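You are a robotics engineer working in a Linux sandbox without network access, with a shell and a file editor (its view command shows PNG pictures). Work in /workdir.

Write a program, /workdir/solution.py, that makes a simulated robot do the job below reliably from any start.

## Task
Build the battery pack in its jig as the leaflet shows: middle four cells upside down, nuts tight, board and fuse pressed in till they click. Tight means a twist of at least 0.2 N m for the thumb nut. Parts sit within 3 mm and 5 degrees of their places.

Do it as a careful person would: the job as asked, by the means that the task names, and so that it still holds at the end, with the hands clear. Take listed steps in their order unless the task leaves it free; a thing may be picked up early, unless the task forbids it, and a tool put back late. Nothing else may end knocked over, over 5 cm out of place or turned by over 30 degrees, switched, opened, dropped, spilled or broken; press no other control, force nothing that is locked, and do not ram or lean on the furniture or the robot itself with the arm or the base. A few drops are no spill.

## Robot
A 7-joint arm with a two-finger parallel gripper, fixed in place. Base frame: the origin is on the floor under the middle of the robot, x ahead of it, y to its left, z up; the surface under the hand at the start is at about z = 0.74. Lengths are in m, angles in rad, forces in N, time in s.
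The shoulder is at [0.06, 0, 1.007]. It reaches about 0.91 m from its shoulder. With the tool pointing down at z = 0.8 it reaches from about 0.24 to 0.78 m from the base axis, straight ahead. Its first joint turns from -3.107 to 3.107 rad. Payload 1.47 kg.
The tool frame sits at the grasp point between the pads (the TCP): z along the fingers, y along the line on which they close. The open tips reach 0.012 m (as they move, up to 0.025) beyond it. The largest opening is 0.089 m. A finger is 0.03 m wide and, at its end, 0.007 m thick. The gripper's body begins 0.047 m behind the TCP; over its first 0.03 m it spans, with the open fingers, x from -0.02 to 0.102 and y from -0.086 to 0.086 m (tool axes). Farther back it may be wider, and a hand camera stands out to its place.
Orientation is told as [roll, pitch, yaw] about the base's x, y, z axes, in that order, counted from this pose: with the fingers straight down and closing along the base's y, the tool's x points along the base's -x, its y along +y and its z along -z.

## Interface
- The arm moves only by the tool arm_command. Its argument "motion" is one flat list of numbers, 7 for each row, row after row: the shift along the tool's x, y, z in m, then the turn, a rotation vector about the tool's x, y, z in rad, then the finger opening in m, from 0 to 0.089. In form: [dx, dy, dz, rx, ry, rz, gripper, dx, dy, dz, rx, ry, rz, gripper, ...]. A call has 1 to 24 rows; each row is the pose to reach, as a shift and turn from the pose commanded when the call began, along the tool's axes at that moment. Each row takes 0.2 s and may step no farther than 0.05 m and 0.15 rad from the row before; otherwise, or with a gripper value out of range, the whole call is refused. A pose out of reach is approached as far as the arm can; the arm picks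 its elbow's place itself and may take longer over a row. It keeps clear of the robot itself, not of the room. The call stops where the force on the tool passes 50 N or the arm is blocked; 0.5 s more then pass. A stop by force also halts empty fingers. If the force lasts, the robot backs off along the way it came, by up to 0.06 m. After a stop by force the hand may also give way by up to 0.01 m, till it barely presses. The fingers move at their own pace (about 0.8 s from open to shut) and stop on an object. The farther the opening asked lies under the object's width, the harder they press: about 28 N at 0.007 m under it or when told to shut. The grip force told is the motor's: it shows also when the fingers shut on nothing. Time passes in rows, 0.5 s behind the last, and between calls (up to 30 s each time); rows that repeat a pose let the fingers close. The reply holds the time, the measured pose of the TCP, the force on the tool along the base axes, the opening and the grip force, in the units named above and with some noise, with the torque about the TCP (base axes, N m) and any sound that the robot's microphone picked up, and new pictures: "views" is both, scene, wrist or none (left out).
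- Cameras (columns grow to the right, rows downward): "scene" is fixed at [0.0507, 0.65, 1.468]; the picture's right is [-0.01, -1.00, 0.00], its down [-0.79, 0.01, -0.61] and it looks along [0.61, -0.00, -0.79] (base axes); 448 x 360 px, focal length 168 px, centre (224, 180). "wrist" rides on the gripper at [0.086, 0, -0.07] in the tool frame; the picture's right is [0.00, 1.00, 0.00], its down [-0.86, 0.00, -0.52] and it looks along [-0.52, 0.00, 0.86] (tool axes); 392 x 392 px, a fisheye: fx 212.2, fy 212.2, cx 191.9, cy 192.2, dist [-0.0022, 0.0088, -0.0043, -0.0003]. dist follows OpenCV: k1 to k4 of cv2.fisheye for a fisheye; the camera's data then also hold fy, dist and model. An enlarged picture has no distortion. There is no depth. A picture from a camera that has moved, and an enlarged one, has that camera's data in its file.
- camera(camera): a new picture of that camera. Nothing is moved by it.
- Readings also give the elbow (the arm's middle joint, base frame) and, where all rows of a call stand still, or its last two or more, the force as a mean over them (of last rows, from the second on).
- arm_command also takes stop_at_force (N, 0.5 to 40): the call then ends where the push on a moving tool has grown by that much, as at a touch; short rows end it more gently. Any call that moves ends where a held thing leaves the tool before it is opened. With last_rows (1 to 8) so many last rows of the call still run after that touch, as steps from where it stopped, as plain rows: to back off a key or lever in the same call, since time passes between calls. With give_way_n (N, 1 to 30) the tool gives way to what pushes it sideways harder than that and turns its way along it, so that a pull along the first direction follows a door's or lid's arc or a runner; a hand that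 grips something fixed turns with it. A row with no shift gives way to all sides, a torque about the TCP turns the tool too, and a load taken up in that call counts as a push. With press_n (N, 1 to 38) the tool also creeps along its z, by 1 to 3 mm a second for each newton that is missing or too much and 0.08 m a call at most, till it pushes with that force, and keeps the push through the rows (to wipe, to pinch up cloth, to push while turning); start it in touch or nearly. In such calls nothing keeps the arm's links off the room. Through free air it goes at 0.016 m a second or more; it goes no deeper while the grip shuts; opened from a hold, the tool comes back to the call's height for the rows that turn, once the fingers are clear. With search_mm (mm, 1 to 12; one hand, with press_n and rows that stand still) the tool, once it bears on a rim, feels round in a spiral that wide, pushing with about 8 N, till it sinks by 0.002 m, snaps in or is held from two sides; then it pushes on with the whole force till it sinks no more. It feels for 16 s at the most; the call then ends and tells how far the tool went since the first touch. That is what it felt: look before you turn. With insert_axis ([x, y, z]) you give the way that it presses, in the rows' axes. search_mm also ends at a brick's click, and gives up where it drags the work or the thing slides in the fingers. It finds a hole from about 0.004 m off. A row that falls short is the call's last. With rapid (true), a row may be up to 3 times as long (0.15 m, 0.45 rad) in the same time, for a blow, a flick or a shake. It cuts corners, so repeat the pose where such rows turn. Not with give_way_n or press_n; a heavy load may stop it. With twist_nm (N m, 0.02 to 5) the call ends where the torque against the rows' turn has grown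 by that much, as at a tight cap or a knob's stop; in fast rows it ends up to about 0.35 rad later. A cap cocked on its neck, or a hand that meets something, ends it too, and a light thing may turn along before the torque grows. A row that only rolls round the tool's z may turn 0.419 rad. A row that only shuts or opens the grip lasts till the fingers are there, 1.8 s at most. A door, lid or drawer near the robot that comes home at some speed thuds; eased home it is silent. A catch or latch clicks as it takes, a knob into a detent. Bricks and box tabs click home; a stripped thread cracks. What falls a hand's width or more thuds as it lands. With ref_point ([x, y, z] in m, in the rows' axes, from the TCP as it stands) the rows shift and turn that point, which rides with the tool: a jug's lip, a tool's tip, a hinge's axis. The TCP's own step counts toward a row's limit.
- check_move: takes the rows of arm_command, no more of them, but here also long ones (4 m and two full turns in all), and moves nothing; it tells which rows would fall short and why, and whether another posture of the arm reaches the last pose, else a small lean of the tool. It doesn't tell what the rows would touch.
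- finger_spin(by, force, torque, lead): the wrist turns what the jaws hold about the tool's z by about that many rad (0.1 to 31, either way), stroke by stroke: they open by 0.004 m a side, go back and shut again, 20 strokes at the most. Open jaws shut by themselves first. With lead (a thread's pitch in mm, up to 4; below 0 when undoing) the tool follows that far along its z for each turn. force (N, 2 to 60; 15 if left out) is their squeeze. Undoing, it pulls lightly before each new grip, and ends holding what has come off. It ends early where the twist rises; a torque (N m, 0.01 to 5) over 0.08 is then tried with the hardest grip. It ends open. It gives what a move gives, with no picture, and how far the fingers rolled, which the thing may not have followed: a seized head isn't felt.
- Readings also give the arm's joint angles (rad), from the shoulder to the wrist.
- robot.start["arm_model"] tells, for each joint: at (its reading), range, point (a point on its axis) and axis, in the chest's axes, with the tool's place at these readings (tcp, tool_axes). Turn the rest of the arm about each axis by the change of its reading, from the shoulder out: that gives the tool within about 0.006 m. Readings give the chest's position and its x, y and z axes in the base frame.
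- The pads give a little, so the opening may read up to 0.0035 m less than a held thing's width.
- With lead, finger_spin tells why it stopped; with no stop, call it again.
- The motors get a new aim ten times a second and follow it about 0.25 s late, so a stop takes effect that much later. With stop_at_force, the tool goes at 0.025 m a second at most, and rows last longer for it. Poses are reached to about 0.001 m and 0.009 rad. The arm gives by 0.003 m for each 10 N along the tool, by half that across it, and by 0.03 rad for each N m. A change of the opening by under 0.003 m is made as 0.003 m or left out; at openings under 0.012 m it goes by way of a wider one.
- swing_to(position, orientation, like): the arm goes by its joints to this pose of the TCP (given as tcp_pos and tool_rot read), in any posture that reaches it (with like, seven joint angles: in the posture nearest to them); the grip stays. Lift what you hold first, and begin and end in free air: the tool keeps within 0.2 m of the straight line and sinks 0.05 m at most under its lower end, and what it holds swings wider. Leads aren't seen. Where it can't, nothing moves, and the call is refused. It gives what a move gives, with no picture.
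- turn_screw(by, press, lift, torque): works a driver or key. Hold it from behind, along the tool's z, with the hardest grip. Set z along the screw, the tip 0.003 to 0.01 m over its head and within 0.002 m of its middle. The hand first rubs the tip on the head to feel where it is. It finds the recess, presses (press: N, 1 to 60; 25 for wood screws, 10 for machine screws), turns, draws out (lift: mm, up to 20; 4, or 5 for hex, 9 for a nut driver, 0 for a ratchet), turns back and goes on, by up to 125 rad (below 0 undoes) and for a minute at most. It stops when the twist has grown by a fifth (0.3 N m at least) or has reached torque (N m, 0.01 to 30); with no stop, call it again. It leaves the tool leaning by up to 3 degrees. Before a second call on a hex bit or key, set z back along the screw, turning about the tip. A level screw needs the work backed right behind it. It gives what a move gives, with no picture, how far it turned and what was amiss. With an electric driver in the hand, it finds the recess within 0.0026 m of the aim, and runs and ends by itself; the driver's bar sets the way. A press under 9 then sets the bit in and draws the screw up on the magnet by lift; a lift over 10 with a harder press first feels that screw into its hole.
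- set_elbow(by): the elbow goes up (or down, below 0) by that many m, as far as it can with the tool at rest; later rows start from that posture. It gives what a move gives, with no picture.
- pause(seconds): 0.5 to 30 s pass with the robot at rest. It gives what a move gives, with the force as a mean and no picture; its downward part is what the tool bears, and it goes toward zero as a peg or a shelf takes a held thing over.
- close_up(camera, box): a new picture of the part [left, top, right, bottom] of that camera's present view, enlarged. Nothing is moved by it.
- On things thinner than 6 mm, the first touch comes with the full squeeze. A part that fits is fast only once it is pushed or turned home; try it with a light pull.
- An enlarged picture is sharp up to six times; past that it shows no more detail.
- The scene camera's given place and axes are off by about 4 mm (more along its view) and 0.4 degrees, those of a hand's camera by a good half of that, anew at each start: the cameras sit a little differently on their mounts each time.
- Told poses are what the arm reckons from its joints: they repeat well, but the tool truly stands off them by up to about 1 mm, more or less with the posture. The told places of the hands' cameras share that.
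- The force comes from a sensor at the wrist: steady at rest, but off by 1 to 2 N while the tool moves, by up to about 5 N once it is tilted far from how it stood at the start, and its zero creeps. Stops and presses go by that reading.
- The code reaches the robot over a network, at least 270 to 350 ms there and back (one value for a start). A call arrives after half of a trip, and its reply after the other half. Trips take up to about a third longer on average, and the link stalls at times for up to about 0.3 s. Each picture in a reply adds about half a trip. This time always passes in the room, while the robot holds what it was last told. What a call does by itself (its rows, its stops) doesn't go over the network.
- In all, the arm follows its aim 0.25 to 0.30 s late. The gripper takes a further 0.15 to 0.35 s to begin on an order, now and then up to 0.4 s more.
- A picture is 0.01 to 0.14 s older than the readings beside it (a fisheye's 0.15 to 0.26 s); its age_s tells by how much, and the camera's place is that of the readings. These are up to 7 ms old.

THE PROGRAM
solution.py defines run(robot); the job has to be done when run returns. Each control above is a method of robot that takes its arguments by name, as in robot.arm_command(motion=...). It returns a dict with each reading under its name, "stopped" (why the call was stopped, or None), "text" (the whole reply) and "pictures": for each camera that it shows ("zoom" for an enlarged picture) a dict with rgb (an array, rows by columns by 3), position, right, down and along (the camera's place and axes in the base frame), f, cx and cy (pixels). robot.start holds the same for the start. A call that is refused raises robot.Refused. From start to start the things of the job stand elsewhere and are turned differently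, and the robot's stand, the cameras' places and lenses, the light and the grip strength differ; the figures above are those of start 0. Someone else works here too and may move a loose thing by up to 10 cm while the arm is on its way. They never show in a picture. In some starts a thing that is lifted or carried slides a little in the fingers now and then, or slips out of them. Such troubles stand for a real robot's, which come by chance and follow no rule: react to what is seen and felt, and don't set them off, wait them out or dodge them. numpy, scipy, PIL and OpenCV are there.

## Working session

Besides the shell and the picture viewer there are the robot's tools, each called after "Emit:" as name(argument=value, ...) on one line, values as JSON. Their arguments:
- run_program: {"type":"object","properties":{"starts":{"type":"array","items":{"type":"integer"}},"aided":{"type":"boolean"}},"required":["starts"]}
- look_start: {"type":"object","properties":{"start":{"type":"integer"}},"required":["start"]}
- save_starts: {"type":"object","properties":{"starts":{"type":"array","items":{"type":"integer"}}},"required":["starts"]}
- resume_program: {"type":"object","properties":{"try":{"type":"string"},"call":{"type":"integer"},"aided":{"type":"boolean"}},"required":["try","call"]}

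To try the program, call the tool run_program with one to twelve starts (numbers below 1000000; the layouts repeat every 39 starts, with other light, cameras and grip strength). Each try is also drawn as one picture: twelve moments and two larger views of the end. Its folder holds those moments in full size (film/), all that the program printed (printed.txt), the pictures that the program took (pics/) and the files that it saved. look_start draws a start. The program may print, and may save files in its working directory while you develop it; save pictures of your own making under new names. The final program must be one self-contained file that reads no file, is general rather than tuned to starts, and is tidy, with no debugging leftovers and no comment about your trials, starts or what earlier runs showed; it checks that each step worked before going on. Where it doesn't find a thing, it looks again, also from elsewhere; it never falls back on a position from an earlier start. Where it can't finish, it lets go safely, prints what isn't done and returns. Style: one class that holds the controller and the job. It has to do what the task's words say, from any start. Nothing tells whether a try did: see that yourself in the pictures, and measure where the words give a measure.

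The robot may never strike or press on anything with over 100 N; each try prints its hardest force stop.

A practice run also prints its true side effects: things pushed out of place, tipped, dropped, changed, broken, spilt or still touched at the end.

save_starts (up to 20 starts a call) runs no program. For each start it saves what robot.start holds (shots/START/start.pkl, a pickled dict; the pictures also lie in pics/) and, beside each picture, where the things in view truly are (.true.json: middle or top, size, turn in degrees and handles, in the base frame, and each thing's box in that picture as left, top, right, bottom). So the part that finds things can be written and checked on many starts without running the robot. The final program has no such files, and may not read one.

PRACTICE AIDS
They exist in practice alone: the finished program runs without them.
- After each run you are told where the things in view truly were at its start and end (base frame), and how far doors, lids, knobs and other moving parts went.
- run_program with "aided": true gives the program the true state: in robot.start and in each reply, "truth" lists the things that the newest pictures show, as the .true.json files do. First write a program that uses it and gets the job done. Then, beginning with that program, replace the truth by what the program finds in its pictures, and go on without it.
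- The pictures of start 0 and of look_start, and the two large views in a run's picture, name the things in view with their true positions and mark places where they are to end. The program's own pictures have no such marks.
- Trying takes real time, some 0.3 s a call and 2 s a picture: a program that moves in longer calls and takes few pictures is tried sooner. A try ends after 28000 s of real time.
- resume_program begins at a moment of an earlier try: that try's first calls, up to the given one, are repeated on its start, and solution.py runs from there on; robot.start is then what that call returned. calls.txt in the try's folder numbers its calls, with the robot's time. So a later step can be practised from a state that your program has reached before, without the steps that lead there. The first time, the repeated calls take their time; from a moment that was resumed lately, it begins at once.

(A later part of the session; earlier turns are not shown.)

```bash
cd /workdir; ls dev runs; for f in dev/h[1-6].py; do echo "--- $f"; cat $f; done; cat lg.sh; cat dev/ed.py
```

```text
dev:
base.py
c1.py
c2.py
c3.py
c4.py
cal0.pkl
e.py
e1.py
e2.py
e3.py
ed.py
far.py
fz.py
h1.py
h2.py
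h3.py
h4.py
h5.py
h6.py
h7.py
lay.py
lib.py
meas.py
off.py
reach.py
scene_plan.py
show.py
sock.py
src_ctx7
t.py
t1.py
t10.py
t11.py
t12.py
t13.py
t14.py
t15.py
t16.py
t17.py
t2.py
t3.py
t4.py
t5.py
t6.py
t7.py
t8.py
t9.py
truth.py
v0.py

runs:
002_start1
003_start0
004_start0
005_start0
006_start0
007_start0
008_start1
008_start2
008_start3
008_start4
009_start0
010_start0
011_start0
012_start0
013_start0
014_start3
014_start4
014_start5
014_start6
015_start15
015_start19
015_start3
015_start5
015_start6
015_start7
016_start0
016_start11
016_start15
016_start4
016_start5
016_start7
017_start0
018_start1
018_start10
018_start12
018_start13
018_start2
018_start3
018_start6
018_start7
018_start8
018_start9
019_start0
019_start12
019_start2
019_start9
020_start12
020_start2
020_start9
021_start0
021_start12
021_start2
021_start3
021_start6
021_start9
022_start2
023_start2
024_start2
025_start2
--- dev/h1.py
def hook(b):
    steps = b.steps()
    for k in (14, 15, 16, 19, 20):
        save(b, k)
        print(f'== step {k} {steps[k][0]} call {b.robot.n} t {b.robot.t}')
        b.build(steps[k:k + 1])
    b.rise(); b.robot.camera(camera='wrist')
--- dev/h2.py
def hook(b):
    b.get_ready(); save(b, 1)
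    print('ready', b.robot.n, b.robot.t, [(t.part.name[:6], round(t.score, 2), t.pose[:3, 3].round(3).tolist()) for t in b.things if t.part in (FUSE, BOARD, UPPER)], len(b.loose(CELL)))
    r = lambda t: norm(t.pose[:2, 3] - [0.06, 0])
    far = [t for t in b.loose(BOARD) + b.loose(FUSE) if r(t) > 0.79]
    try:
        for t in far:
            b.inspect(t); p = t.pose.copy()
            print('far', t.part.name, r(t), 'ways', any(b.ways_to_take(t, t.part.rough)))
            with suppress(RuntimeError): b.drag(t)
            t = b.find(t.part)[0]
            print('dragged', (t.pose[:3, 3] - p[:3, 3]).round(3), np.degrees(angle_between(t.pose, p)))
            b.put_aside(t, t.part.grasps)
            b.inspect(t)
        if not far:
            u = b.loose(UPPER)[0]
            b.inspect(u)
            print('riders', [(t.part.name, t.score, t.pose[:3, 3]) for t in b.riders(u)])
            tr = b.robot.truth; tr = tr['things'] if isinstance(tr, dict) else tr
            f = [t for t in tr if 'flat fuse' in t['name']]; print(f)
            c = np.array(f[0]['centre']) if f else u.pose[:3, 3]
            for turn, tilt in ((0, 25), (1.5, 0), (-1.5, 0)):
                tool = b.viewpoint(c, yaw_of(u.pose) * 0 + np.arctan2(c[1], c[0]) + turn, tilt, 0.17)
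                if b.reaches(tool):
                    b.travel(tool); b.look(); b.close_up(c + grid((-20, 20), (-20, 20), [0])); print('pic', b.robot.n)
    except RuntimeError as e:
        traceback.print_exc(file=__import__('sys').stdout)
    print('end', b.robot.n, b.robot.t)
--- dev/h3.py
def hook(b):
    b.get_ready(); save(b, 1)
    print('ready', b.robot.n, b.robot.t, [(t.part.name[:6], round(t.score, 2), t.pose[:3, 3].round(3).tolist()) for t in b.things if t.part in (FUSE, BOARD, UPPER, TUMBLED)], len(b.loose(CELL)))
    def fuse():
        for _ in range(3):
            f = b.find(FUSE, TUMBLED)[0]
            print('fuse', f.part.name, f.doubts, f.pose[:3, 3])
            if f.part is FUSE and not f.doubts and f.pose[2, 3] < TABLE + 0.006: break
            b.lay_flat(f)
        f = b.find(FUSE)[0]
        b.fetch(f, FUSE.grasps)
        b.travel(raised(b.aim, 0.01))
        print('hold', b.check_hold(), b.robot.n)
        b.set_down(FUSE)
    def first():
        for part in (UPPER, LID):
            u = b.find(part)[0]; b.inspect(u); print('riders', [(t.part.name, t.score, t.pose[:3, 3]) for t in b.riders(u)])
    b.build([('first', first), ('fuse', fuse)])
    print('end', b.robot.n, b.robot.t, time.process_time())
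--- dev/h4.py
def hook(b):
    f = b.find(FUSE)[0]; b.fetch(f, FUSE.grasps)
    seat = b.seat(16, 0, 91.6, BOARD)
    target, drop = b.way_in(seat)
    for x, y, top in ((3.5, 0, 22), (-1.4, 0, 14), (1.4, 0, 14), (0, 0, 45)):
        b.travel(raised(target @ b.grasp.tool, 0.0145)); b.check_hold()
        goal = pose(*b.jig.pose[:3, :3] @ [x * MM, y * MM, 0]) @ target @ b.grasp.tool
        b.settle(raised(goal, 0.0145))
        b.feel(raised(b.aim, -0.0145), 4, 0.0015)
        for force in (4, 8, 14, 22, 30, 38, 45):
            if force > top: break
            b.push(force)
            print('P', x, y, force, ((b.tool - goal)[:3, 3] @ b.jig.pose[:3, :3] * 1000).round(1), (b.force - b.idle) @ b.jig.pose[:3, :3], b.clicked, b.robot.n)
            if force == 4: b.clicked = False
            if force == 8: b.close_up(apply(seat, FUSE.corners))
        b.push(0)
        print('  rest', ((b.tool - goal)[:3, 3] @ b.jig.pose[:3, :3] * 1000).round(1))
        if b.clicked: break
    print('sits', b.leave(target))
--- dev/h5.py
def hook(b):
    b.get_ready(); save(b, 1)
    board = b.find(BOARD)[0]
    b.fetch(board, BOARD.grasps)
    all_places = b.places_for
    def places(part, then):
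        for T in all_places(part, then):
            s = T @ pose(0.016, 0, 0.0083)
            if abs(wrap(yaw_of(T) - yaw_of(b.jig.pose))) < 0.6 and any(b.reaches(E @ FUSE.grasps[0].tool) and b.has_room(raised(E @ FUSE.grasps[0].tool, 0.002), 0.019, 0.02) and (E @ FUSE.grasps[0].tool)[:3, 0] @ T[:3, 0] > 0 for E in b.equals(FUSE, s)): yield T
    b.places_for = places
    b.set_down(BOARD); del b.places_for
    b.rise(); b.inspect(board)
    seat = board.pose @ pose(0.016, 0, 0.0083)
    R = board.pose[:3, :3]
    for _ in range(3):
        try:
            f = b.find(FUSE)[0]; b.fetch(f, FUSE.grasps)
            target = max(b.equals(FUSE, seat), key=lambda E: (E @ b.grasp.tool)[:3, 0] @ R[:, 0])
            for _ in range(2):
                b.travel(raised(target @ b.grasp.tool, 0.0145)); b.check_hold()
            break
        except RuntimeError as e: print(e); b.recover()
    zoom = lambda: (b.close_up(apply(seat, grid((-6, 6), (-12, 12), (4, 22)))), b.robot.n)[1]
    goal0 = target @ b.grasp.tool
    rel = lambda: ((b.tool - goal0)[:3, 3] @ R * 1000).round(1).tolist()
    frc = lambda: ((b.force - b.idle) @ R).round(1).tolist()
    def probe(x, y, top=7):
        goal = pose(*R @ [x * MM, y * MM, 0]) @ goal0
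        b.settle(raised(goal, 0.010), 0.0003); a = rel()
        b.feel(raised(b.aim, -0.008), 2, 0.0015); t = rel()
        b.push(top); p = rel(); F = frc()
        n = zoom() if abs(x) + abs(y) < 1.7 else 0
        b.move(raised(b.aim, 0.006))
        print('  P', x, y, 'from', a[:2], 'touch', t, 'push', p, F, b.clicked, n)
        return p[2]
    b.clicked = False
    xs = np.arange(-1.6, 1.7, 0.8); zs = [probe(x, 0) for x in xs]; bx = xs[int(np.argmin(zs))]
    ys = np.arange(-2.4, 2.5, 0.8); zy = [probe(bx, y) for y in ys]; by = ys[int(np.argmin(zy))]
    xs = bx + np.arange(-1.6, 1.7, 0.8); zs = [probe(x, by) for x in xs]; bx = xs[int(np.argmin(zs))]
    b.move(raised(goal0, 0.0145)); b.check_hold()
    b.settle(raised(pose(*R @ [bx * MM, by * MM, 0]) @ goal0, 0.010), 0.0003); b.feel(raised(b.aim, -0.008), 2, 0.0015)
    for force in (5, 8, 11, 13):
        b.push(force); print('  F', rel(), frc(), b.clicked)
    b.push(0); print('  F', rel(), frc(), b.clicked, zoom())
    print('  sits', b.leave(target), b.robot.n, ((f.pose - target)[:3, 3] @ R * 1000).round(1))
    tools = [fingertips_at(apply(target, [0, 0, 0.019]), yaw_of(seat) + turn) for turn in turns(2)]
    goal0 = next(t for t in tools if b.reaches(t))
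    b.grip(0); b.travel(raised(goal0, 0.015)); b.feel(raised(goal0, -0.005), 2, 0.002)
    for force in range(5, 42, 4):
        b.push(force); print('  T', rel(), frc(), b.clicked)
        if b.clicked: break
    b.push(0); b.move(raised(b.aim, 0.03)); b.grip(0.05); b.move(raised(b.aim, 0.03))
    print('sits', b.sits(f, target), b.robot.n, ((f.pose - target)[:3, 3] @ R * 1000).round(1))
--- dev/h6.py
def hook(b):
    b.get_ready(); save(b, 1)
    def do(name, f): b.build([(name, f)])
    def cross():
        f = b.flat_fuse(); G = FUSE.rough
        assert b.take(f, [g for g in G if abs(g.tool[2, 1]) > 0.9]); print('  crosswise gap', b.gap)
        b.set_down(FUSE, FUSE.grasps); b.inspect(f)
    do('cross', cross)
    def cellends():
        c = b.next_cell(PLUS_END)
        if c.part is CELL: b.fetch(c, PLUS_END); b.set_down(LYING_CELL, MINUS_END)
        assert b.take(c, [g for g in LYING_CELL.rough if g.width > 0.05][2:]); print('  ends gap', b.gap)
        b.set_down(LYING_CELL, MINUS_END); b.inspect(c)
    if b.jig.pose[0, 3] < 0.42: do('cell ends', cellends)
    all_places = b.places_for
    def places(part, then):
        for T in all_places(part, then):
            s = T @ pose(0.016, 0, 0.0083)
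            if part is not BOARD or abs(wrap(yaw_of(T) - yaw_of(b.jig.pose))) < 0.6 and any(b.reaches(E @ FUSE.grasps[0].tool) and b.has_room(raised(E @ FUSE.grasps[0].tool, 0.002), 0.019, 0.02) and (E @ FUSE.grasps[0].tool)[:3, 0] @ T[:3, 0] > 0 for E in b.equals(FUSE, s)): yield T
    def boardout():
        board = b.find(BOARD)[0]
        b.fetch(board, BOARD.grasps)
        b.places_for = places
        b.set_down(BOARD); del b.places_for
        b.rise(); b.inspect(board)
    do('board', boardout)
    board = b.loose(BOARD)[0]
    def fuse():
        seat = board.pose @ pose(0.016, 0, 0.0083)
        f = b.flat_fuse(); b.fetch(f, FUSE.grasps)
        seat = max(b.equals(FUSE, seat), key=lambda E: (E @ b.grasp.tool)[:3, 0] @ board.pose[:3, 0])
        b.way_in = lambda T: (T, 0)
        b.clicked = False
        for k in range(5):
            seat = b.plug(seat)
            if b.clicked or k == 4: break
            b.move(raised(b.aim, 0.008), 0.002)
        z = lambda: (apply(inv(seat), b.held.pose[:3, 3]) / MM).round(2)
        for force in (4, 8, 12): b.push(force); print('  F', z(), (b.force - b.idle).round(1), b.clicked)
        b.push(0); print('  F', z(), (b.force - b.idle).round(1), b.clicked)
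        print('  left', b.leave(seat), b.robot.n)
        b.click_home(f, seat); print('done', b.robot.n)
    do('fuse', fuse)
#!/bin/bash
# lg.sh RUN FROM TO : compact log
python3 - "$@" <<'P'
import sys,re,ast; sys.path.insert(0,'/workdir/dev')
from show import rundir
import numpy as np
a,b=int(sys.argv[2]),int(sys.argv[3]); on=False
for l in open(rundir(sys.argv[1])+'/log.txt'):
    if l[0]=='#':
        if on and 'cell' not in l: print(l.rstrip())
        continue
    n,name,rest=l.split(' ',2); on=a<=int(n)<=b
    if not on: continue
    o,r=rest.split(' -> '); r=ast.literal_eval(r.strip()); o=ast.literal_eval(o)
    if 'tcp_pos' not in r: print(n,name); continue
    op=o.pop('last',[None])[-1]
    for k in ('position','orientation','like','insert_axis'): o.pop(k,None)
    print(n,name[:5],''.join(f'{k[:7]}={v} ' for k,v in o.items()),'op',op,r['tcp_pos'],np.degrees(r['tool_rot']).round().astype(int).tolist(),'F',r['contact_force'],'gap',r['finger_gap'],(r.get('stopped') or '')[:60].replace('stopped in row','STOP').replace('the force on the tool ',''),r.get('heard',''))
P
def ed(path,*pairs):
    p='/workdir/src/'+path; s=open(p).read()
    for a,b in zip(pairs[::2],pairs[1::2]):
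        assert s.count(a)==1,(path,s.count(a),a[:80])
        s=s.replace(a,b)
    open(p,'w').write(s)
def rep(path,start,end,new):
    "replace from start up to (not including) end"
    p='/workdir/src/'+path; s=open(p).read()
    assert s.count(start)==1,(path,s.count(start),start)
    a=s.index(start); b=s.index(end,a+1) if end else len(s)
    open(p,'w').write(s[:a]+new+s[b:])
```

```bash
cd /workdir; cat src/1_geom.py
```

```text
"""Builds the battery pack in its jig, in the order of the leaflet.

The parts are found by colour in the wrist camera's pictures and then measured by fitting their
edges. Poses are 4 x 4 matrices in the base frame. A part's frame has z up as the part sits in the
pack, x towards the pack's red end and its origin in the middle of its foot.
"""
from contextlib import suppress
from functools import lru_cache
from itertools import product
from types import SimpleNamespace

import cv2
import numpy as np
from numpy.linalg import inv, norm
from scipy.spatial.transform import Rotation

MM = 0.001
TABLE = 0.74
OPEN = 0.089
FINGERS_DOWN = np.diag([-1.0, 1.0, -1.0])
STRAIGHT_ELBOW = 0.4
MAST = np.array([-0.11, 0.19])


# ---------------------------------------------------------------- geometry

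def twist(v):
    """The pose that shifts by v[:3] and turns by the rotation vector v[3:]."""
    T = np.eye(4)
    T[:3, :3] = cv2.Rodrigues(np.array(v[3:], float))[0]
    T[:3, 3] = v[:3]
    return T


def untwist(T):
    return np.r_[T[:3, 3], Rotation.from_matrix(T[:3, :3]).as_rotvec()]


def pose(x=0.0, y=0.0, z=0.0, yaw=0.0):
    return twist([x, y, z, 0, 0, yaw])


def pitch(degrees):
    return twist([0, 0, 0, 0, np.radians(degrees), 0])


def raised(T, by):
    return pose(z=by) @ T


def apply(T, points):
    return np.asarray(points) @ T[:3, :3].T + T[:3, 3]


def wrap(angle):
    return (angle + np.pi) % (2 * np.pi) - np.pi


def yaw_of(T):
    """The way that a frame's x points, told by its y, which stays level when it is tilted."""
    return np.arctan2(-T[0, 1], T[1, 1])


def upright(T):
    return abs(T[2, 2]) > 0.9


def angle_between(A, B):
    return np.arccos(np.clip(((A[:3, :3] * B[:3, :3]).sum() - 1) / 2, -1, 1))


def apart(A, B):
    return norm(A[:2, 3] - B[:2, 3])


def tool_pose(x, y, z, heading, tilt=0.0):
    """Fingers down and the camera towards heading; a tilt (degrees) lifts the camera's side."""
    return pose(x, y, z, heading + np.pi) @ pitch(180 + tilt)


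def heading_of(tool):
    return wrap(yaw_of(tool) + np.pi)


def turns(count):
    return np.arange(count) * 2 * np.pi / count


def grid(xs, ys, zs):
    return np.array(list(product(xs, ys, zs)), float) * MM


def box(x0, x1, y0, y1, z0, z1, rounding=0.0):
    """A solid, given in mm: its middle, half sizes and the radius of its upright edges, in m."""
    low, high = np.array([x0, y0, z0]) * MM, np.array([x1, y1, z1]) * MM
    return (low + high) / 2, (high - low) / 2, rounding * MM


def distance_to(solid, points):
    middle, half, rounding = solid
    q = np.abs(points - middle) - half
    x, y, z = q[:, 0] + rounding, q[:, 1] + rounding, q[:, 2]
    side = np.hypot(np.maximum(x, 0), np.maximum(y, 0)) + np.minimum(np.maximum(x, y), 0) - rounding
    return np.hypot(np.maximum(side, 0), np.maximum(z, 0)) + np.minimum(np.maximum(side, z), 0)


def hides(solid, eye, points):
    """Which of the points the solid hides from the eye."""
    middle, half, rounding = solid
    half = half - np.array([rounding, rounding, 0]) * 0.15
    way = points - eye + 1e-12
    a, b = (middle - half - eye) / way, (middle + half - eye) / way
    enter, leave = np.minimum(a, b).max(-1), np.maximum(a, b).min(-1)
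    return (enter < leave) & (enter > 0) & (enter < 1 - MM / norm(way, axis=-1))


def skin(solid, spacing):
    """Points spread over a solid's faces."""
    middle, half, _ = solid
    axes = [np.linspace(-h, h, int(np.ceil(2 * h / spacing)) + 1) for h in half]
    points = np.stack(np.meshgrid(*axes), -1).reshape(-1, 3)
    return points[(np.abs(points) > half - 1e-9).any(1)] + middle


# ---------------------------------------------------------------- the hand

def tip_of(gap):
    """How far the fingertips, which swing on links, reach beyond the TCP at this opening."""
    return np.sqrt(0.055 ** 2 - (gap / 2 - 0.009) ** 2) - 0.030


def hand_solids(gap):
    """The fingers (first four), their links and the gripper's body, in the tool frame."""
    h, t = gap / 2 / MM, tip_of(gap) / MM
    solids = []
    for width, thick, z0, z1 in ((15, 7, t - 18, t), (16, 11, t - 40, t - 18),
                                 (18, 24, t - 58, t - 40), (20, 42, -77, t - 58)):
        solids += [box(-width, width, h, h + thick, z0, z1), box(-width, width, -h - thick, -h, z0, z1)]
    return solids + [box(-22, 22, -50, 50, -77, -42), box(-38, 38, -55, 55, -170, -52)]


@lru_cache(maxsize=None)
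def hand_skin(gap):
    """Points on the fingers, and points on the rest of the hand, its camera and the wrist."""
    solids = hand_solids(gap)
    rest = [skin(s, 0.011) for s in solids[4:-1]]
    rest += [skin(s, 0.016) for s in (solids[-1], box(55, 104, -28, 28, -120, -55))]
    rest += [skin(box(-45, 45, -45, 45, -210, -170), 0.03), skin(box(-62, 62, -70, 70, -300, -210), 0.04)]
    return np.vstack([skin(s, 0.004) for s in solids[:4]]), np.vstack(rest)


def top_grasps(width, height, alongs=(0,), headings=(0, np.pi), leans=((0, 0),), frame=np.eye(4), deep=10):
    """Grasps from above, with the fingers' lowest point at this height in a frame of the part (mm).

    A grasp is the tool's pose in the part's frame and the width between the pads. A lean is a tilt
    and a roll, in degrees. The pads' lowest mm, by deep, are centred on the place along the frame's x.
    """
    grasps, tip = [], tip_of(width * MM) / MM
    for (tilt, roll), along, heading in product(leans, alongs, headings):
        tool = tool_pose(0, 0, 0, heading, tilt) @ twist([0, 0, 0, np.radians(roll), 0, 0])
        pad = apply(tool, grid(range(-15, 16), [0], tip - np.arange(20)))
        middle = pad[pad[:, 2] < pad[:, 2].min() + deep * MM].mean(0)
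        lowest = apply(tool, grid((-15, 15), (-width / 2, width / 2), [tip]))[:, 2].min()
        shift = np.array([along, 0, height]) * MM - [*middle[:2], lowest]
        grasps.append(SimpleNamespace(tool=frame @ pose(*shift) @ tool, width=width * MM))
    return grasps


def slant_grasp(width, tilt, height, depth, frame=np.eye(4)):
    """A grasp by one corner of the fingers, which allows a quarter turn between lying and standing.

    With the part LYING, the tool has this tilt, and the corner is its lowest point: at this height
    on the part's z axis and by depth below it (mm).
    """
    tool = tool_pose(0, 0, 0, np.pi if tilt > 0 else 0, tilt)
    corner = apply(tool, [-np.sign(tilt) * 0.015, 0, tip_of(width * MM)])
    shift = np.array([height, 0, -depth]) * MM - corner
    return SimpleNamespace(tool=frame @ inv(LYING) @ pose(*shift) @ tool, width=width * MM)


def fingertips_at(point, heading, tilt=0):
    """The tool's pose at which the shut fingers' lowest edge is at this point."""
    tool = tool_pose(0, 0, 0, heading, tilt)
    return pose(*point - apply(tool, [-np.sign(tilt) * 0.015, 0, tip_of(0)])) @ tool


LYING = pitch(90)


# ---------------------------------------------------------------- the arm

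def arm_of(start):
    """The arm's joints and its tool, in the base frame, at the readings of the arm's model."""
    model, chest, tool = start["arm_model"], pose(*start["chest position"]), np.eye(4)
    chest[:3, :3] = Rotation.from_matrix(np.transpose(start["chest axes"])).as_matrix()
    tool[:3, :3], tool[:3, 3] = Rotation.from_matrix(np.transpose(model["tool_axes"])).as_matrix(), model["tcp"]
    return SimpleNamespace(at=np.array(model["at"]), range=np.array(model["range"]), tool=chest @ tool,
                           points=apply(chest, model["point"]), axes=model["axis"] @ chest[:3, :3].T)


def forward(arm, joints):
    """The tool's pose at these joint angles, and a point and the direction of each joint's axis."""
    T, points, axes = np.eye(4), [], []
    for point, axis, angle in zip(arm.points, arm.axes, joints - arm.at):
        points.append(apply(T, point))
        axes.append(T[:3, :3] @ axis)
        step = twist([0, 0, 0, *axis * angle])
        step[:3, 3] = point - step[:3, :3] @ point
        T = T @ step
    return T @ arm.tool, np.array(points), np.array(axes)


def posture(arm, tool):
    """Joint angles for a pose: elbow up, well within their ranges and clear of the robot's mast; else None."""
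    wrist = apply(tool, [0, 0, -0.25]) - arm.points[1]
    if norm(wrist) > 0.74 or norm(wrist[:2]) < 0.2:
        return None
    azimuth = np.arctan2(wrist[1], wrist[0])
    joints = np.array([azimuth, 0.1, 0, 1.9, 0, 1.1, wrap(azimuth - heading_of(tool))])
    for round_ in range(40):
        reached, points, axes = forward(arm, joints)
        error = np.r_[tool[:3, 3] - reached[:3, 3], 0.3 * untwist(tool @ inv(reached))[3:]]
        J = np.r_[np.cross(axes, reached[:3, 3] - points).T, 0.3 * axes.T]
        solve = J.T @ inv(J @ J.T + 1e-4 * np.eye(6))
        ease = -joints * [0, 0, 0.5, 0, 0.1, 0, 0] * (round_ < 25)
        step = solve @ (error - J @ ease) + ease
        joints += step * min(1, 0.4 / (np.abs(step).max() + 1e-9))
        joints[6] = wrap(joints[6])
        if np.abs(step).max() < 0.003:
            break
    within = (joints > arm.range[:, 0] + 0.15).all() and (joints < arm.range[:, 1] - 0.15).all()
    links = np.vstack([np.linspace(points[3], points[5], 8), np.linspace(points[6], tool[:3, 3], 5)])
    clear = norm(links[:, :2] - MAST, axis=1).min() > 0.11
    return joints if norm(error) < MM and within and clear and joints[3] > STRAIGHT_ELBOW + 0.25 else None
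```

```bash
cd /workdir; for r in 023 024; do echo == $r; grep -v "^  \[.*swing" runs/${r}_start2/dbg.txt | cut -c1-170 | head -40; done; echo; grep " S " runs/025_start2/dbg.txt | cut -c1-150
```

```text
== 023
   S 715 rigid [-0.66 -0.22  8.3 ] seen [-1.07 -0.18  7.79] [-0.   2.  -0.2] F [0. 0. 0.] 0.67 False
   S 717 rigid [-0.95  0.36  7.28] seen [-0.77  0.34  7.52] [-0.1 -0.6 -0.2] F [0.1 0.6 0. ] 0.8 False
   S 719 rigid [-0.61 -0.17  6.96] seen [-0.27 -0.2   7.39] [-0.1 -1.4 -0.2] F [ 0.6 -0.3  0.7] 0.8 False
   S 721 rigid [-0.59 -0.01  6.92] seen [-0.27 -0.02  7.32] [-0.1 -1.3 -0.2] F [ 0.5 -0.2  1.2] 0.7 False
  [723] step fuse share 0.59 change [-0. -0. -0.] [ 0.  -1.1 -0. ] at [0.3813 0.3971 0.8571] | vs flat fuse [1.3 0.1 1.1] tilt 4
   S 723 rigid [-0.57 -0.05  6.6 ] seen [-0.32 -0.05  6.9 ] [-0.1 -1.  -0.2] F [0.7 0.4 2.2] 0.59 False
  [725] step fuse share 0.50 change [ 0.  -0.   0.1] [-0.  2.  0.] at [0.3817 0.3968 0.8555] | vs flat fuse [ 0.7 -0.2 -0.5] tilt 4
   S 725 rigid [-0.81 -0.16  5.93] seen [-1.25 -0.17  5.35] [-0.1  2.  -0.2] F [0.6 0.7 3.6] 0.5 False
  [727] step fuse share 0.52 change [ 0. -0.  0.] [0.  1.4 0. ] at [0.3817 0.3968 0.8555] | vs flat fuse [ 0.7 -0.2 -0.5] tilt 4
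   S 727 rigid [-0.84 -0.17  5.76] seen [-1.16 -0.19  5.34] [-0.1  1.4 -0.2] F [0.7 1.  4.3] 0.52 False
  [729] step fuse share 0.52 change [ 0. -0.  0.] [0.  1.4 0. ] at [0.3818 0.3968 0.8554] | vs flat fuse [ 0.8 -0.2  0.4] tilt 4
   S 729 rigid [-0.91 -0.24  5.66] seen [-1.23 -0.26  5.26] [-0.1  1.4 -0.2] F [1.  0.9 4. ] 0.52 False
  [731] step fuse share 0.54 change [-0. -0. -0.] [ 0. -0.  0.] at [0.3816 0.3971 0.8555] | vs flat fuse [0.6 0.1 0.5] tilt 5
   S 731 rigid [-0.65 -0.24  5.3 ] seen [-0.65 -0.26  5.31] [-0.1 -0.1 -0.1] F [0.8 1.6 5.5] 0.54 False
  [733] step fuse share 0.54 change [-0. -0. -0.] [ 0. -0.  0.] at [0.3816 0.3971 0.8555] | vs flat fuse [0.6 0.1 0.5] tilt 5
   S 733 rigid [-0.65 -0.25  5.3 ] seen [-0.65 -0.27  5.32] [-0.1 -0.1 -0.1] F [0.9 1.4 5.6] 0.54 False
   S 735 rigid [-0.69 -0.36  5.2 ] seen [-0.63 -0.35  5.32] [-0.1 -0.4 -0.1] F [0.8 1.9 6.5] 0.61 False
   S 737 rigid [-0.7  -0.5   4.98] seen [-0.52 -0.46  5.28] [-0.2 -0.9 -0.1] F [-0.4  2.   7.7] 0.72 False
   S 739 rigid [-0.62 -0.6   4.99] seen [-0.45 -0.54  5.3 ] [-0.2 -1.  -0.1] F [-0.2  2.   7.6] 0.72 False
   S 741 rigid [-0.63 -0.7   4.81] seen [-0.38 -0.66  5.17] [-0.3 -1.4 -0.1] F [0.2 1.3 8.9] 0.76 False
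   S 743 rigid [-0.63 -0.71  4.8 ] seen [-0.37 -0.67  5.17] [-0.3 -1.4 -0.2] F [0.3 1.3 8.8] 0.74 False
   S 745 rigid [-0.71 -0.81  4.6 ] seen [-0.34 -0.78  5.09] [-0.3 -2.1 -0.1] F [-0.   1.7 10.5] 0.74 False
   S 747 rigid [-0.64 -0.9   4.59] seen [-0.25 -0.86  5.11] [-0.4 -2.1 -0.1] F [ 0.1  1.6 10.6] 0.78 False
   S 749 rigid [-0.72 -0.98  4.29] seen [-0.45 -0.94  4.67] [-0.4 -1.6 -0.1] F [ 0.3  2.3 12.3] 0.75 False
   S 751 rigid [-0.78 -1.01  4.25] seen [-0.5  -0.95  4.63] [-0.4 -1.7 -0.1] F [ 0.4  2.5 12.6] 0.72 False
   S 753 rigid [-0.78 -1.16  4.24] seen [-0.47 -1.11  4.67] [-0.4 -1.8 -0.1] F [ 0.2  2.6 12.9] 0.67 False
   S 755 rigid [-0.73 -1.48  3.99] seen [-0.34 -1.28  4.54] [-0.4 -2.3 -0.1] F [-0.1  2.6 13.9] 0.72 False
  [757] step fuse share 0.58 change [-0.1  0.3 -0.1] [-0.  -2.2 -0. ] at [0.3827 0.3979 0.8546] | vs flat fuse [ 0.7 -0.1  0.6] tilt 5
   S 757 rigid [-0.93 -1.97  3.8 ] seen [-0.47 -1.68  4.49] [-0.4 -2.7 -0.1] F [ 0.2  2.9 14.5] 0.58 False
  [759] step fuse share 0.49 change [0.  0.2 0. ] [-0.   1.5 -0. ] at [0.3828 0.3976 0.8533] | vs flat fuse [ 0.8 -0.4 -0.7] tilt 6
   S 759 rigid [-0.94 -1.79  3.53] seen [-1.26 -1.57  3.11] [-0.5  0.9 -0.1] F [ 0.7  2.4 15.3] 0.49 False
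  [761] step fuse share 0.58 change [0.  0.2 0. ] [-0.   1.3 -0. ] at [0.3828 0.3976 0.8532] | vs flat fuse [ 0.8 -0.4 -0.8] tilt 6
   S 761 rigid [-1.02 -1.74  3.4 ] seen [-1.29 -1.53  3.02] [-0.5  0.8 -0.1] F [ 0.3  2.5 15.3] 0.58 False
  [771] sits fuse share 0.83 change [-3.5  4.1  0.1] [ 0.6 -0.3  0. ] at [0.3776 0.4013 0.8501] | vs flat fuse [-4.4  4.3 -3.9] tilt 6
left False False
== 024
== step 21 fuse call 699 t 0 cpu 0
   plug 0 settled [-0.12 -0.09  9.64]
   plug 0 felt [ 0.01 -0.58  6.79] [0.  0.5 1.7]
   plug 0 pushed [-0.06 -0.53  5.29] [-0.2  0.5 11.3] False
   plug 0 eased [0.17 0.37 5.81] [1.4 1.3 3.7] False
  [727] sits fuse share 0.15 change [-0.  0.  0.] [0. 0. 0.] at [0.3812 0.3973 0.855 ] | vs flat fuse [-2.8 11.3  8. ] tilt 180
  [729] sits fuse share 0.00 change [-0.  0.  0.] [0. 0. 0.] at [0.3812 0.3973 0.855 ] | vs flat fuse [-2.8 11.3  8. ] tilt 180
fuse: the fuse hasn't stayed in its place
   tumbled 753 [[1.0, 0.0, 0.0, 0.217], [0.0, 1.0, 0.0, 0.544], [0.0, 0.0, 1.0, 0.77]] inf
   tumbled 763 [[1.0, 0.0, 0.0, 0.217], [0.0, 1.0, 0.0, 0.544], [0.0, 0.0, 1.0, 0.77]] inf
fuse: no fuse is to be seen
== end call 800 t 1710.6 cpu 21
   cells 0

   S down 719 rigid [-0.48 -0.2   7.81] F [0.1 0.3 0.2] False [0.381, 0.397, 0.857] [0.848, 0.867] 1
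   S down 721 rigid [ 0.   -0.21  7.16] F [-0.4 -0.1  1.1] False [0.38, 0.397, 0.857] [0.847, 0.867] 2
   S down 723 rigid [-0.01 -0.16  6.85] F [-0.1  0.1  2. ] False [0.38, 0.397, 0.856] [0.847, 0.866] 2
   S down 725 rigid [-0.02 -0.25  6.15] F [0.6 0.4 3.9] False [0.381, 0.397, 0.856] [0.846, 0.866] 2
   S down 727 rigid [ 0.01 -0.31  5.84] F [0.6 0.9 4.6] False [0.381, 0.397, 0.856] [0.846, 0.865] 3
   S down 729 rigid [ 0.07 -0.71  5.32] F [0.5 1.3 5.9] False [0.381, 0.398, 0.855] [0.845, 0.865] 3
   S down 731 rigid [ 0.09 -0.62  5.3 ] F [0.9 0.4 6.6] False [0.381, 0.398, 0.855] [0.845, 0.865] 3
   S down 733 rigid [ 0.13 -0.4   5.05] F [0.9 0.8 7.6] False [0.381, 0.398, 0.855] [0.845, 0.865] 3
   S up   735 rigid [ 0.09 -0.45  5.11] F [1.1 0.1 6.1] False [0.381, 0.398, 0.855] [0.845, 0.865] 3
   S up   737 rigid [-0.04 -0.54  5.22] F [ 1.2 -0.6  4.3] False [0.381, 0.398, 0.855] [0.845, 0.865] 3
   S up   739 rigid [-0.09 -0.46  5.45] F [ 0.9 -1.1  3.1] False [0.381, 0.397, 0.855] [0.845, 0.865] 3
   S up   741 rigid [-0.25  0.51  6.33] F [ 1.2 -1.1  2.4] False [0.38, 0.397, 0.856] [0.846, 0.866] 3
   S up   743 rigid [-0.3   0.63  6.45] F [ 0.9 -0.5  1.4] False [0.38, 0.397, 0.856] [0.846, 0.866] 2
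   S up   745 rigid [ 0.08 -0.5   7.48] F [0.1 0.6 0.1] False [0.381, 0.398, 0.857] [0.847, 0.867] 2
   S down 747 rigid [-0.2   0.48  7.22] F [0.4 0.1 0.7] False [0.38, 0.397, 0.857] [0.847, 0.867] 2
   S down 749 rigid [ 0.13 -0.78  6.73] F [0.1 1.1 1.6] False [0.381, 0.398, 0.856] [0.847, 0.866] 2
   S down 751 rigid [-0.25 -0.34  6.1 ] F [ 0.4 -0.7  3.5] False [0.381, 0.397, 0.856] [0.846, 0.866] 3
   S down 753 rigid [-0.22 -0.39  5.88] F [-0.1  0.9  4.3] False [0.381, 0.397, 0.856] [0.846, 0.865] 3
   S down 755 rigid [-0.15 -0.73  5.68] F [-0.1 -0.3  5.3] False [0.381, 0.397, 0.855] [0.846, 0.865] 3
   S down 757 rigid [-0.18 -0.64  5.34] F [-0.5  0.2  6.8] False [0.381, 0.397, 0.855] [0.845, 0.865] 3
   S down 759 rigid [-0.02 -0.55  5.3 ] F [-0.6  0.4  7.5] False [0.381, 0.397, 0.855] [0.845, 0.865] 3
   S down 761 rigid [-0.03 -0.57  5.07] F [-0.2  1.1  8.9] False [0.381, 0.397, 0.855] [0.845, 0.865] 3
   S down 763 rigid [-0.11 -0.63  4.97] F [-0.4  1.6 10.6] False [0.381, 0.398, 0.855] [0.845, 0.864] 3
   S down 765 rigid [ 0.24 -0.89  4.8 ] F [ 0.3  0.9 12.1] False [0.381, 0.398, 0.854] [0.845, 0.864] 3
   S up   767 rigid [ 0.18 -0.83  4.83] F [ 0.4  0.1 10.6] False [0.381, 0.398, 0.854] [0.845, 0.864] 3
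   S up   769 rigid [-0.07 -0.82  4.85] F [ 0.6 -1.8  6.7] False [0.381, 0.397, 0.854] [0.845, 0.864] 3
   S up   771 rigid [-0.07 -0.7   4.94] F [ 0.5 -2.3  5.3] False [0.381, 0.397, 0.854] [0.845, 0.864] 3
   S up   773 rigid [-0.04  0.    5.33] F [ 0.5 -2.   4.3] False [0.38, 0.397, 0.855] [0.845, 0.865] 3
   S up   775 rigid [-0.05  0.56  5.57] F [-0.6 -1.6  2.7] False [0.38, 0.397, 0.855] [0.845, 0.865] 3
   S up   777 rigid [-0.02  0.83  6.13] F [-1.3 -0.2  1.9] False [0.38, 0.397, 0.856] [0.846, 0.866] 2
   S up   779 rigid [-0.01  1.05  6.45] F [-2.  -0.2  1.7] False [0.38, 0.397, 0.856] [0.846, 0.866] 2
   S up   781 rigid [-0.7  -0.19  7.49] F [0.2 0.5 0.5] False [0.381, 0.396, 0.857] [0.848, 0.867] 1
   S down 783 rigid [ 0.8  -0.    7.12] F [0.5 0.4 0.3] False [0.38, 0.397, 0.857] [0.847, 0.867] 1
   S down 785 rigid [ 0.98 -0.25  6.76] F [0.4 0.2 1.7] False [0.38, 0.398, 0.857] [0.847, 0.866] 1
   S down 787 rigid [ 0.91 -0.3   5.91] F [1.8 1.1 3.8] False [0.38, 0.398, 0.856] [0.846, 0.865] 1
   S down 789 rigid [ 0.88 -0.43  5.62] F [1.8 1.3 4.8] False [0.38, 0.398, 0.855] [0.846, 0.865] 1
   S down 791 rigid [ 0.69 -0.67  5.23] F [3.2 0.9 6.2] False [0.38, 0.398, 0.855] [0.846, 0.865] 1
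   S down 793 rigid [ 0.58 -0.66  5.22] F [3.5 0.9 6.5] False [0.381, 0.398, 0.855] [0.845, 0.865] 1
   S down 795 rigid [ 0.5  -0.49  5.06] F [ 3.9 -0.   7.7] False [0.381, 0.397, 0.855] [0.845, 0.865] 1
   S down 797 rigid [ 0.34 -0.53  4.91] F [3.7 0.1 9.2] False [0.381, 0.397, 0.855] [0.845, 0.864] 1
   S down 799 rigid [ 0.24 -0.61  4.56] F [ 4.   0.9 10.9] False [0.381, 0.397, 0.855] [0.845, 0.864] 1
   S down 801 rigid [ 0.19 -0.74  4.72] F [ 3.9  1.1 11.4] False [0.381, 0.397, 0.854] [0.845, 0.864] 1
   S down 803 rigid [ 0.25 -0.47  4.4 ] F [ 3.7 -0.5 12.4] False [0.381, 0.397, 0.854] [0.845, 0.864] 1
   S down 805 rigid [ 0.23 -0.51  4.39] F [ 3.2 -0.  14. ] False [0.381, 0.397, 0.854] [0.845, 0.864] 1
   S down 807 rigid [ 0.02 -0.55  3.28] F [ 2.9  0.1 13.9] False [0.381, 0.397, 0.853] [0.844, 0.863] 2
   S down 809 rigid [-0.29 -0.58  2.91] F [ 2.8  0.9 15.4] False [0.381, 0.397, 0.853] [0.843, 0.863] 2
   S up   811 rigid [-0.44 -0.61  2.85] F [ 2.3  0.2 14.3] False [0.381, 0.397, 0.853] [0.843, 0.863] 3
   S up   813 rigid [-0.56 -0.27  3.09] F [ 2.6 -1.5 10.9] False [0.381, 0.397, 0.853] [0.843, 0.863] 2
   S up   815 rigid [-0.54 -0.54  3.05] F [ 0.9 -1.1  9.2] False [0.381, 0.397, 0.853] [0.843, 0.863] 2
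   S up   817 rigid [-0.54 -0.52  3.04] F [ 1.1 -1.7  7.2] False [0.381, 0.397, 0.853] [0.843, 0.863] 2
   S up   819 rigid [-0.24 -0.52  3.25] F [ 0.9 -2.4  5.3] False [0.381, 0.397, 0.853] [0.843, 0.863] 2
   S up   821 rigid [-0.24 -0.39  3.25] F [ 0.9 -3.3  3.7] False [0.381, 0.397, 0.853] [0.843, 0.863] 2
   S up   823 rigid [-0.51 -0.11  3.34] F [-0.1 -3.8  1.8] False [0.381, 0.397, 0.853] [0.844, 0.863] 2
   S up   825 rigid [-0.71  0.32  3.65] F [-0.3 -3.8  1. ] False [0.38, 0.396, 0.854] [0.844, 0.864] 2
   S up   827 rigid [-0.54  1.81  5.75] F [-2.1 -0.6  2.2] False [0.379, 0.396, 0.856] [0.846, 0.866] 2
   S up   829 rigid [-0.55  1.68  6.12] F [-2.3  1.2  1.4] False [0.379, 0.396, 0.856] [0.846, 0.866] 2
   S down 831 rigid [-0.28 -0.14  5.84] F [-2.6  1.6  3.1] False [0.38, 0.397, 0.856] [0.846, 0.866] 2
   S down 833 rigid [-0.14 -0.5   5.43] F [-3.3  2.   4. ] False [0.381, 0.397, 0.856] [0.846, 0.865] 2
   S down 835 rigid [-0.12 -0.49  5.4 ] F [-2.8  0.8  4.5] False [0.381, 0.397, 0.856] [0.846, 0.865] 2
   S down 837 rigid [ 0.05 -0.58  5.01] F [-2.8  1.   5.5] False [0.381, 0.397, 0.855] [0.846, 0.865] 2
   S down 839 rigid [ 0.12 -0.75  4.7 ] F [-3.   2.   7.4] False [0.381, 0.397, 0.855] [0.845, 0.865] 2
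   S down 841 rigid [ 0.13 -0.7   4.74] F [-2.1  0.5  7.5] False [0.381, 0.397, 0.855] [0.845, 0.865] 2
   S down 843 rigid [ 0.03 -0.55  4.6 ] F [-2.2  0.8  8.7] False [0.381, 0.397, 0.855] [0.845, 0.864] 2
   S down 845 rigid [ 0.09 -0.62  4.37] F [-2.1  1.4 10.6] False [0.381, 0.398, 0.855] [0.845, 0.864] 2
   S down 847 rigid [ 0.22 -0.7   4.28] F [-1.6  0.5 12. ] False [0.381, 0.398, 0.854] [0.845, 0.864] 2
   S down 849 rigid [ 0.28 -0.81  4.08] F [-1.5  0.9 13.7] False [0.381, 0.398, 0.854] [0.845, 0.864] 2
   S down 851 rigid [ 0.47 -0.4   3.87] F [-1.7  2.  15.2] False [0.381, 0.398, 0.854] [0.844, 0.864] 2
   S down 853 rigid [ 0.49 -0.53  3.83] F [-1.9  2.4 15.7] False [0.381, 0.398, 0.854] [0.844, 0.864] 2
   S down 855 rigid [ 0.25 -0.61  3.68] F [-1.   3.2 17.6] False [0.381, 0.398, 0.854] [0.844, 0.864] 2
   S down 857 rigid [0.46 0.08 2.22] F [-1.2  3.5 17.9] False [0.38, 0.397, 0.853] [0.843, 0.864] 5
   S up   859 rigid [ 0.43 -0.01  2.21] F [-1.   3.  16.5] False [0.38, 0.397, 0.853] [0.843, 0.864] 5
   S up   861 rigid [0.45 0.1  2.09] F [-0.9  1.3 12.9] False [0.38, 0.397, 0.853] [0.843, 0.864] 5
   S up   863 rigid [0.46 0.07 2.09] F [-1.4  2.3 11.6] False [0.38, 0.398, 0.853] [0.843, 0.864] 4
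   S up   865 rigid [0.18 0.08 2.2 ] F [-0.1  2.2 10. ] False [0.38, 0.398, 0.853] [0.843, 0.864] 4
   S up   867 rigid [0.2  0.14 2.22] F [-0.1  1.3  8.2] False [0.38, 0.398, 0.853] [0.843, 0.864] 4
   S up   869 rigid [0.35 0.02 2.12] F [-0.2  0.1  6.7] False [0.38, 0.398, 0.853] [0.843, 0.864] 4
   S up   871 rigid [0.36 0.01 2.13] F [-0.1 -0.4  4.9] False [0.38, 0.398, 0.853] [0.843, 0.864] 4
   S up   873 rigid [0.38 0.17 2.23] F [ 0.  -2.1  1.2] False [0.38, 0.398, 0.853] [0.843, 0.864] 4
   S up   875 rigid [0.26 0.51 2.72] F [ 1.  -2.3 -0. ] False [0.38, 0.397, 0.854] [0.844, 0.864] 4
   S down 877 rigid [0.2  0.35 2.87] F [1.8 0.3 1.5] False [0.38, 0.397, 0.854] [0.844, 0.864] 4
   S down 879 rigid [0.13 0.22 2.81] F [2.5 1.9 3. ] False [0.38, 0.397, 0.854] [0.844, 0.864] 4
   S down 881 rigid [0.24 0.26 2.72] F [2.5 2.6 4.9] False [0.38, 0.397, 0.854] [0.844, 0.864] 4
   S down 883 rigid [0.23 0.14 2.72] F [2.6 3.8 6.8] False [0.38, 0.397, 0.854] [0.844, 0.864] 4
   S down 885 rigid [ 0.1  -0.01  2.77] F [2.3 4.6 8.6] False [0.38, 0.397, 0.854] [0.844, 0.864] 4
   S down 887 rigid [-0.3  -0.34  2.35] F [2.2 4.6 9.8] False [0.381, 0.397, 0.854] [0.844, 0.864] 4
   S down 889 rigid [-0.36 -0.65  1.99] F [ 1.4  5.4 11.5] False [0.381, 0.397, 0.854] [0.843, 0.864] 4
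   S down 891 rigid [-0.51 -0.59  2.22] F [ 1.7  4.7 12.9] False [0.381, 0.397, 0.854] [0.843, 0.864] 4
   S down 893 rigid [-0.5  -0.76  2.14] F [ 0.7  5.2 14.5] False [0.381, 0.398, 0.854] [0.843, 0.864] 4
   S down 895 rigid [-0.61 -0.88  2.05] F [ 0.5  5.9 16.4] False [0.382, 0.398, 0.853] [0.843, 0.864] 5
   S down 897 rigid [-1.32 -1.07  1.29] F [-0.6  4.5 15.8] False [0.382, 0.397, 0.853] [0.843, 0.864] 7
   S down 899 rigid [-1.43 -1.15  0.79] F [-2.3  5.6 17.2] False [0.382, 0.397, 0.853] [0.843, 0.864] 8
   S down 901 rigid [-1.54 -1.04  0.49] F [-3.1  3.5 16.7] False [0.382, 0.397, 0.853] [0.843, 0.864] 8
   S down 903 rigid [-1.36 -1.24 -0.41] F [-3.9  3.1 17.2] False [0.382, 0.397, 0.853] [0.843, 0.864] 9
   S up   905 rigid [-1.35 -1.02 -0.32] F [-5.1  1.5 14.6] False [0.382, 0.397, 0.853] [0.843, 0.864] 8
   S up   907 rigid [-1.13 -1.19 -0.21] F [-5.6  0.  12.1] False [0.382, 0.397, 0.853] [0.843, 0.864] 8
   S up   909 rigid [-0.99 -1.07 -0.24] F [-5.6 -1.  10.5] False [0.381, 0.397, 0.853] [0.843, 0.864] 8
   S up   911 rigid [-0.64 -1.06 -0.4 ] F [-5.6 -2.   8.3] False [0.381, 0.397, 0.853] [0.843, 0.864] 8
   S up   913 rigid [-0.43 -0.83 -0.32] F [-5.4 -2.7  6.2] False [0.381, 0.398, 0.853] [0.843, 0.864] 8
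   S up   915 rigid [-0.81 -0.68 -0.3 ] F [-5.4 -3.4  4.4] False [0.381, 0.397, 0.853] [0.843, 0.864] 8
   S up   917 rigid [ 0.2  -0.68 -0.08] F [-6.2 -2.7  3.4] False [0.38, 0.398, 0.854] [0.843, 0.864] 5
   S up   919 rigid [0.19 0.29 0.4 ] F [-5.1 -2.2  2. ] False [0.38, 0.397, 0.854] [0.844, 0.864] 5
   S up   921 rigid [0.54 1.14 1.79] F [-5.   0.7  3.5] False [0.379, 0.397, 0.856] [0.845, 0.866] 4
   S up   923 rigid [0.57 1.09 1.84] F [-5.5  1.3  1.8] False [0.379, 0.397, 0.856] [0.846, 0.866] 4
```

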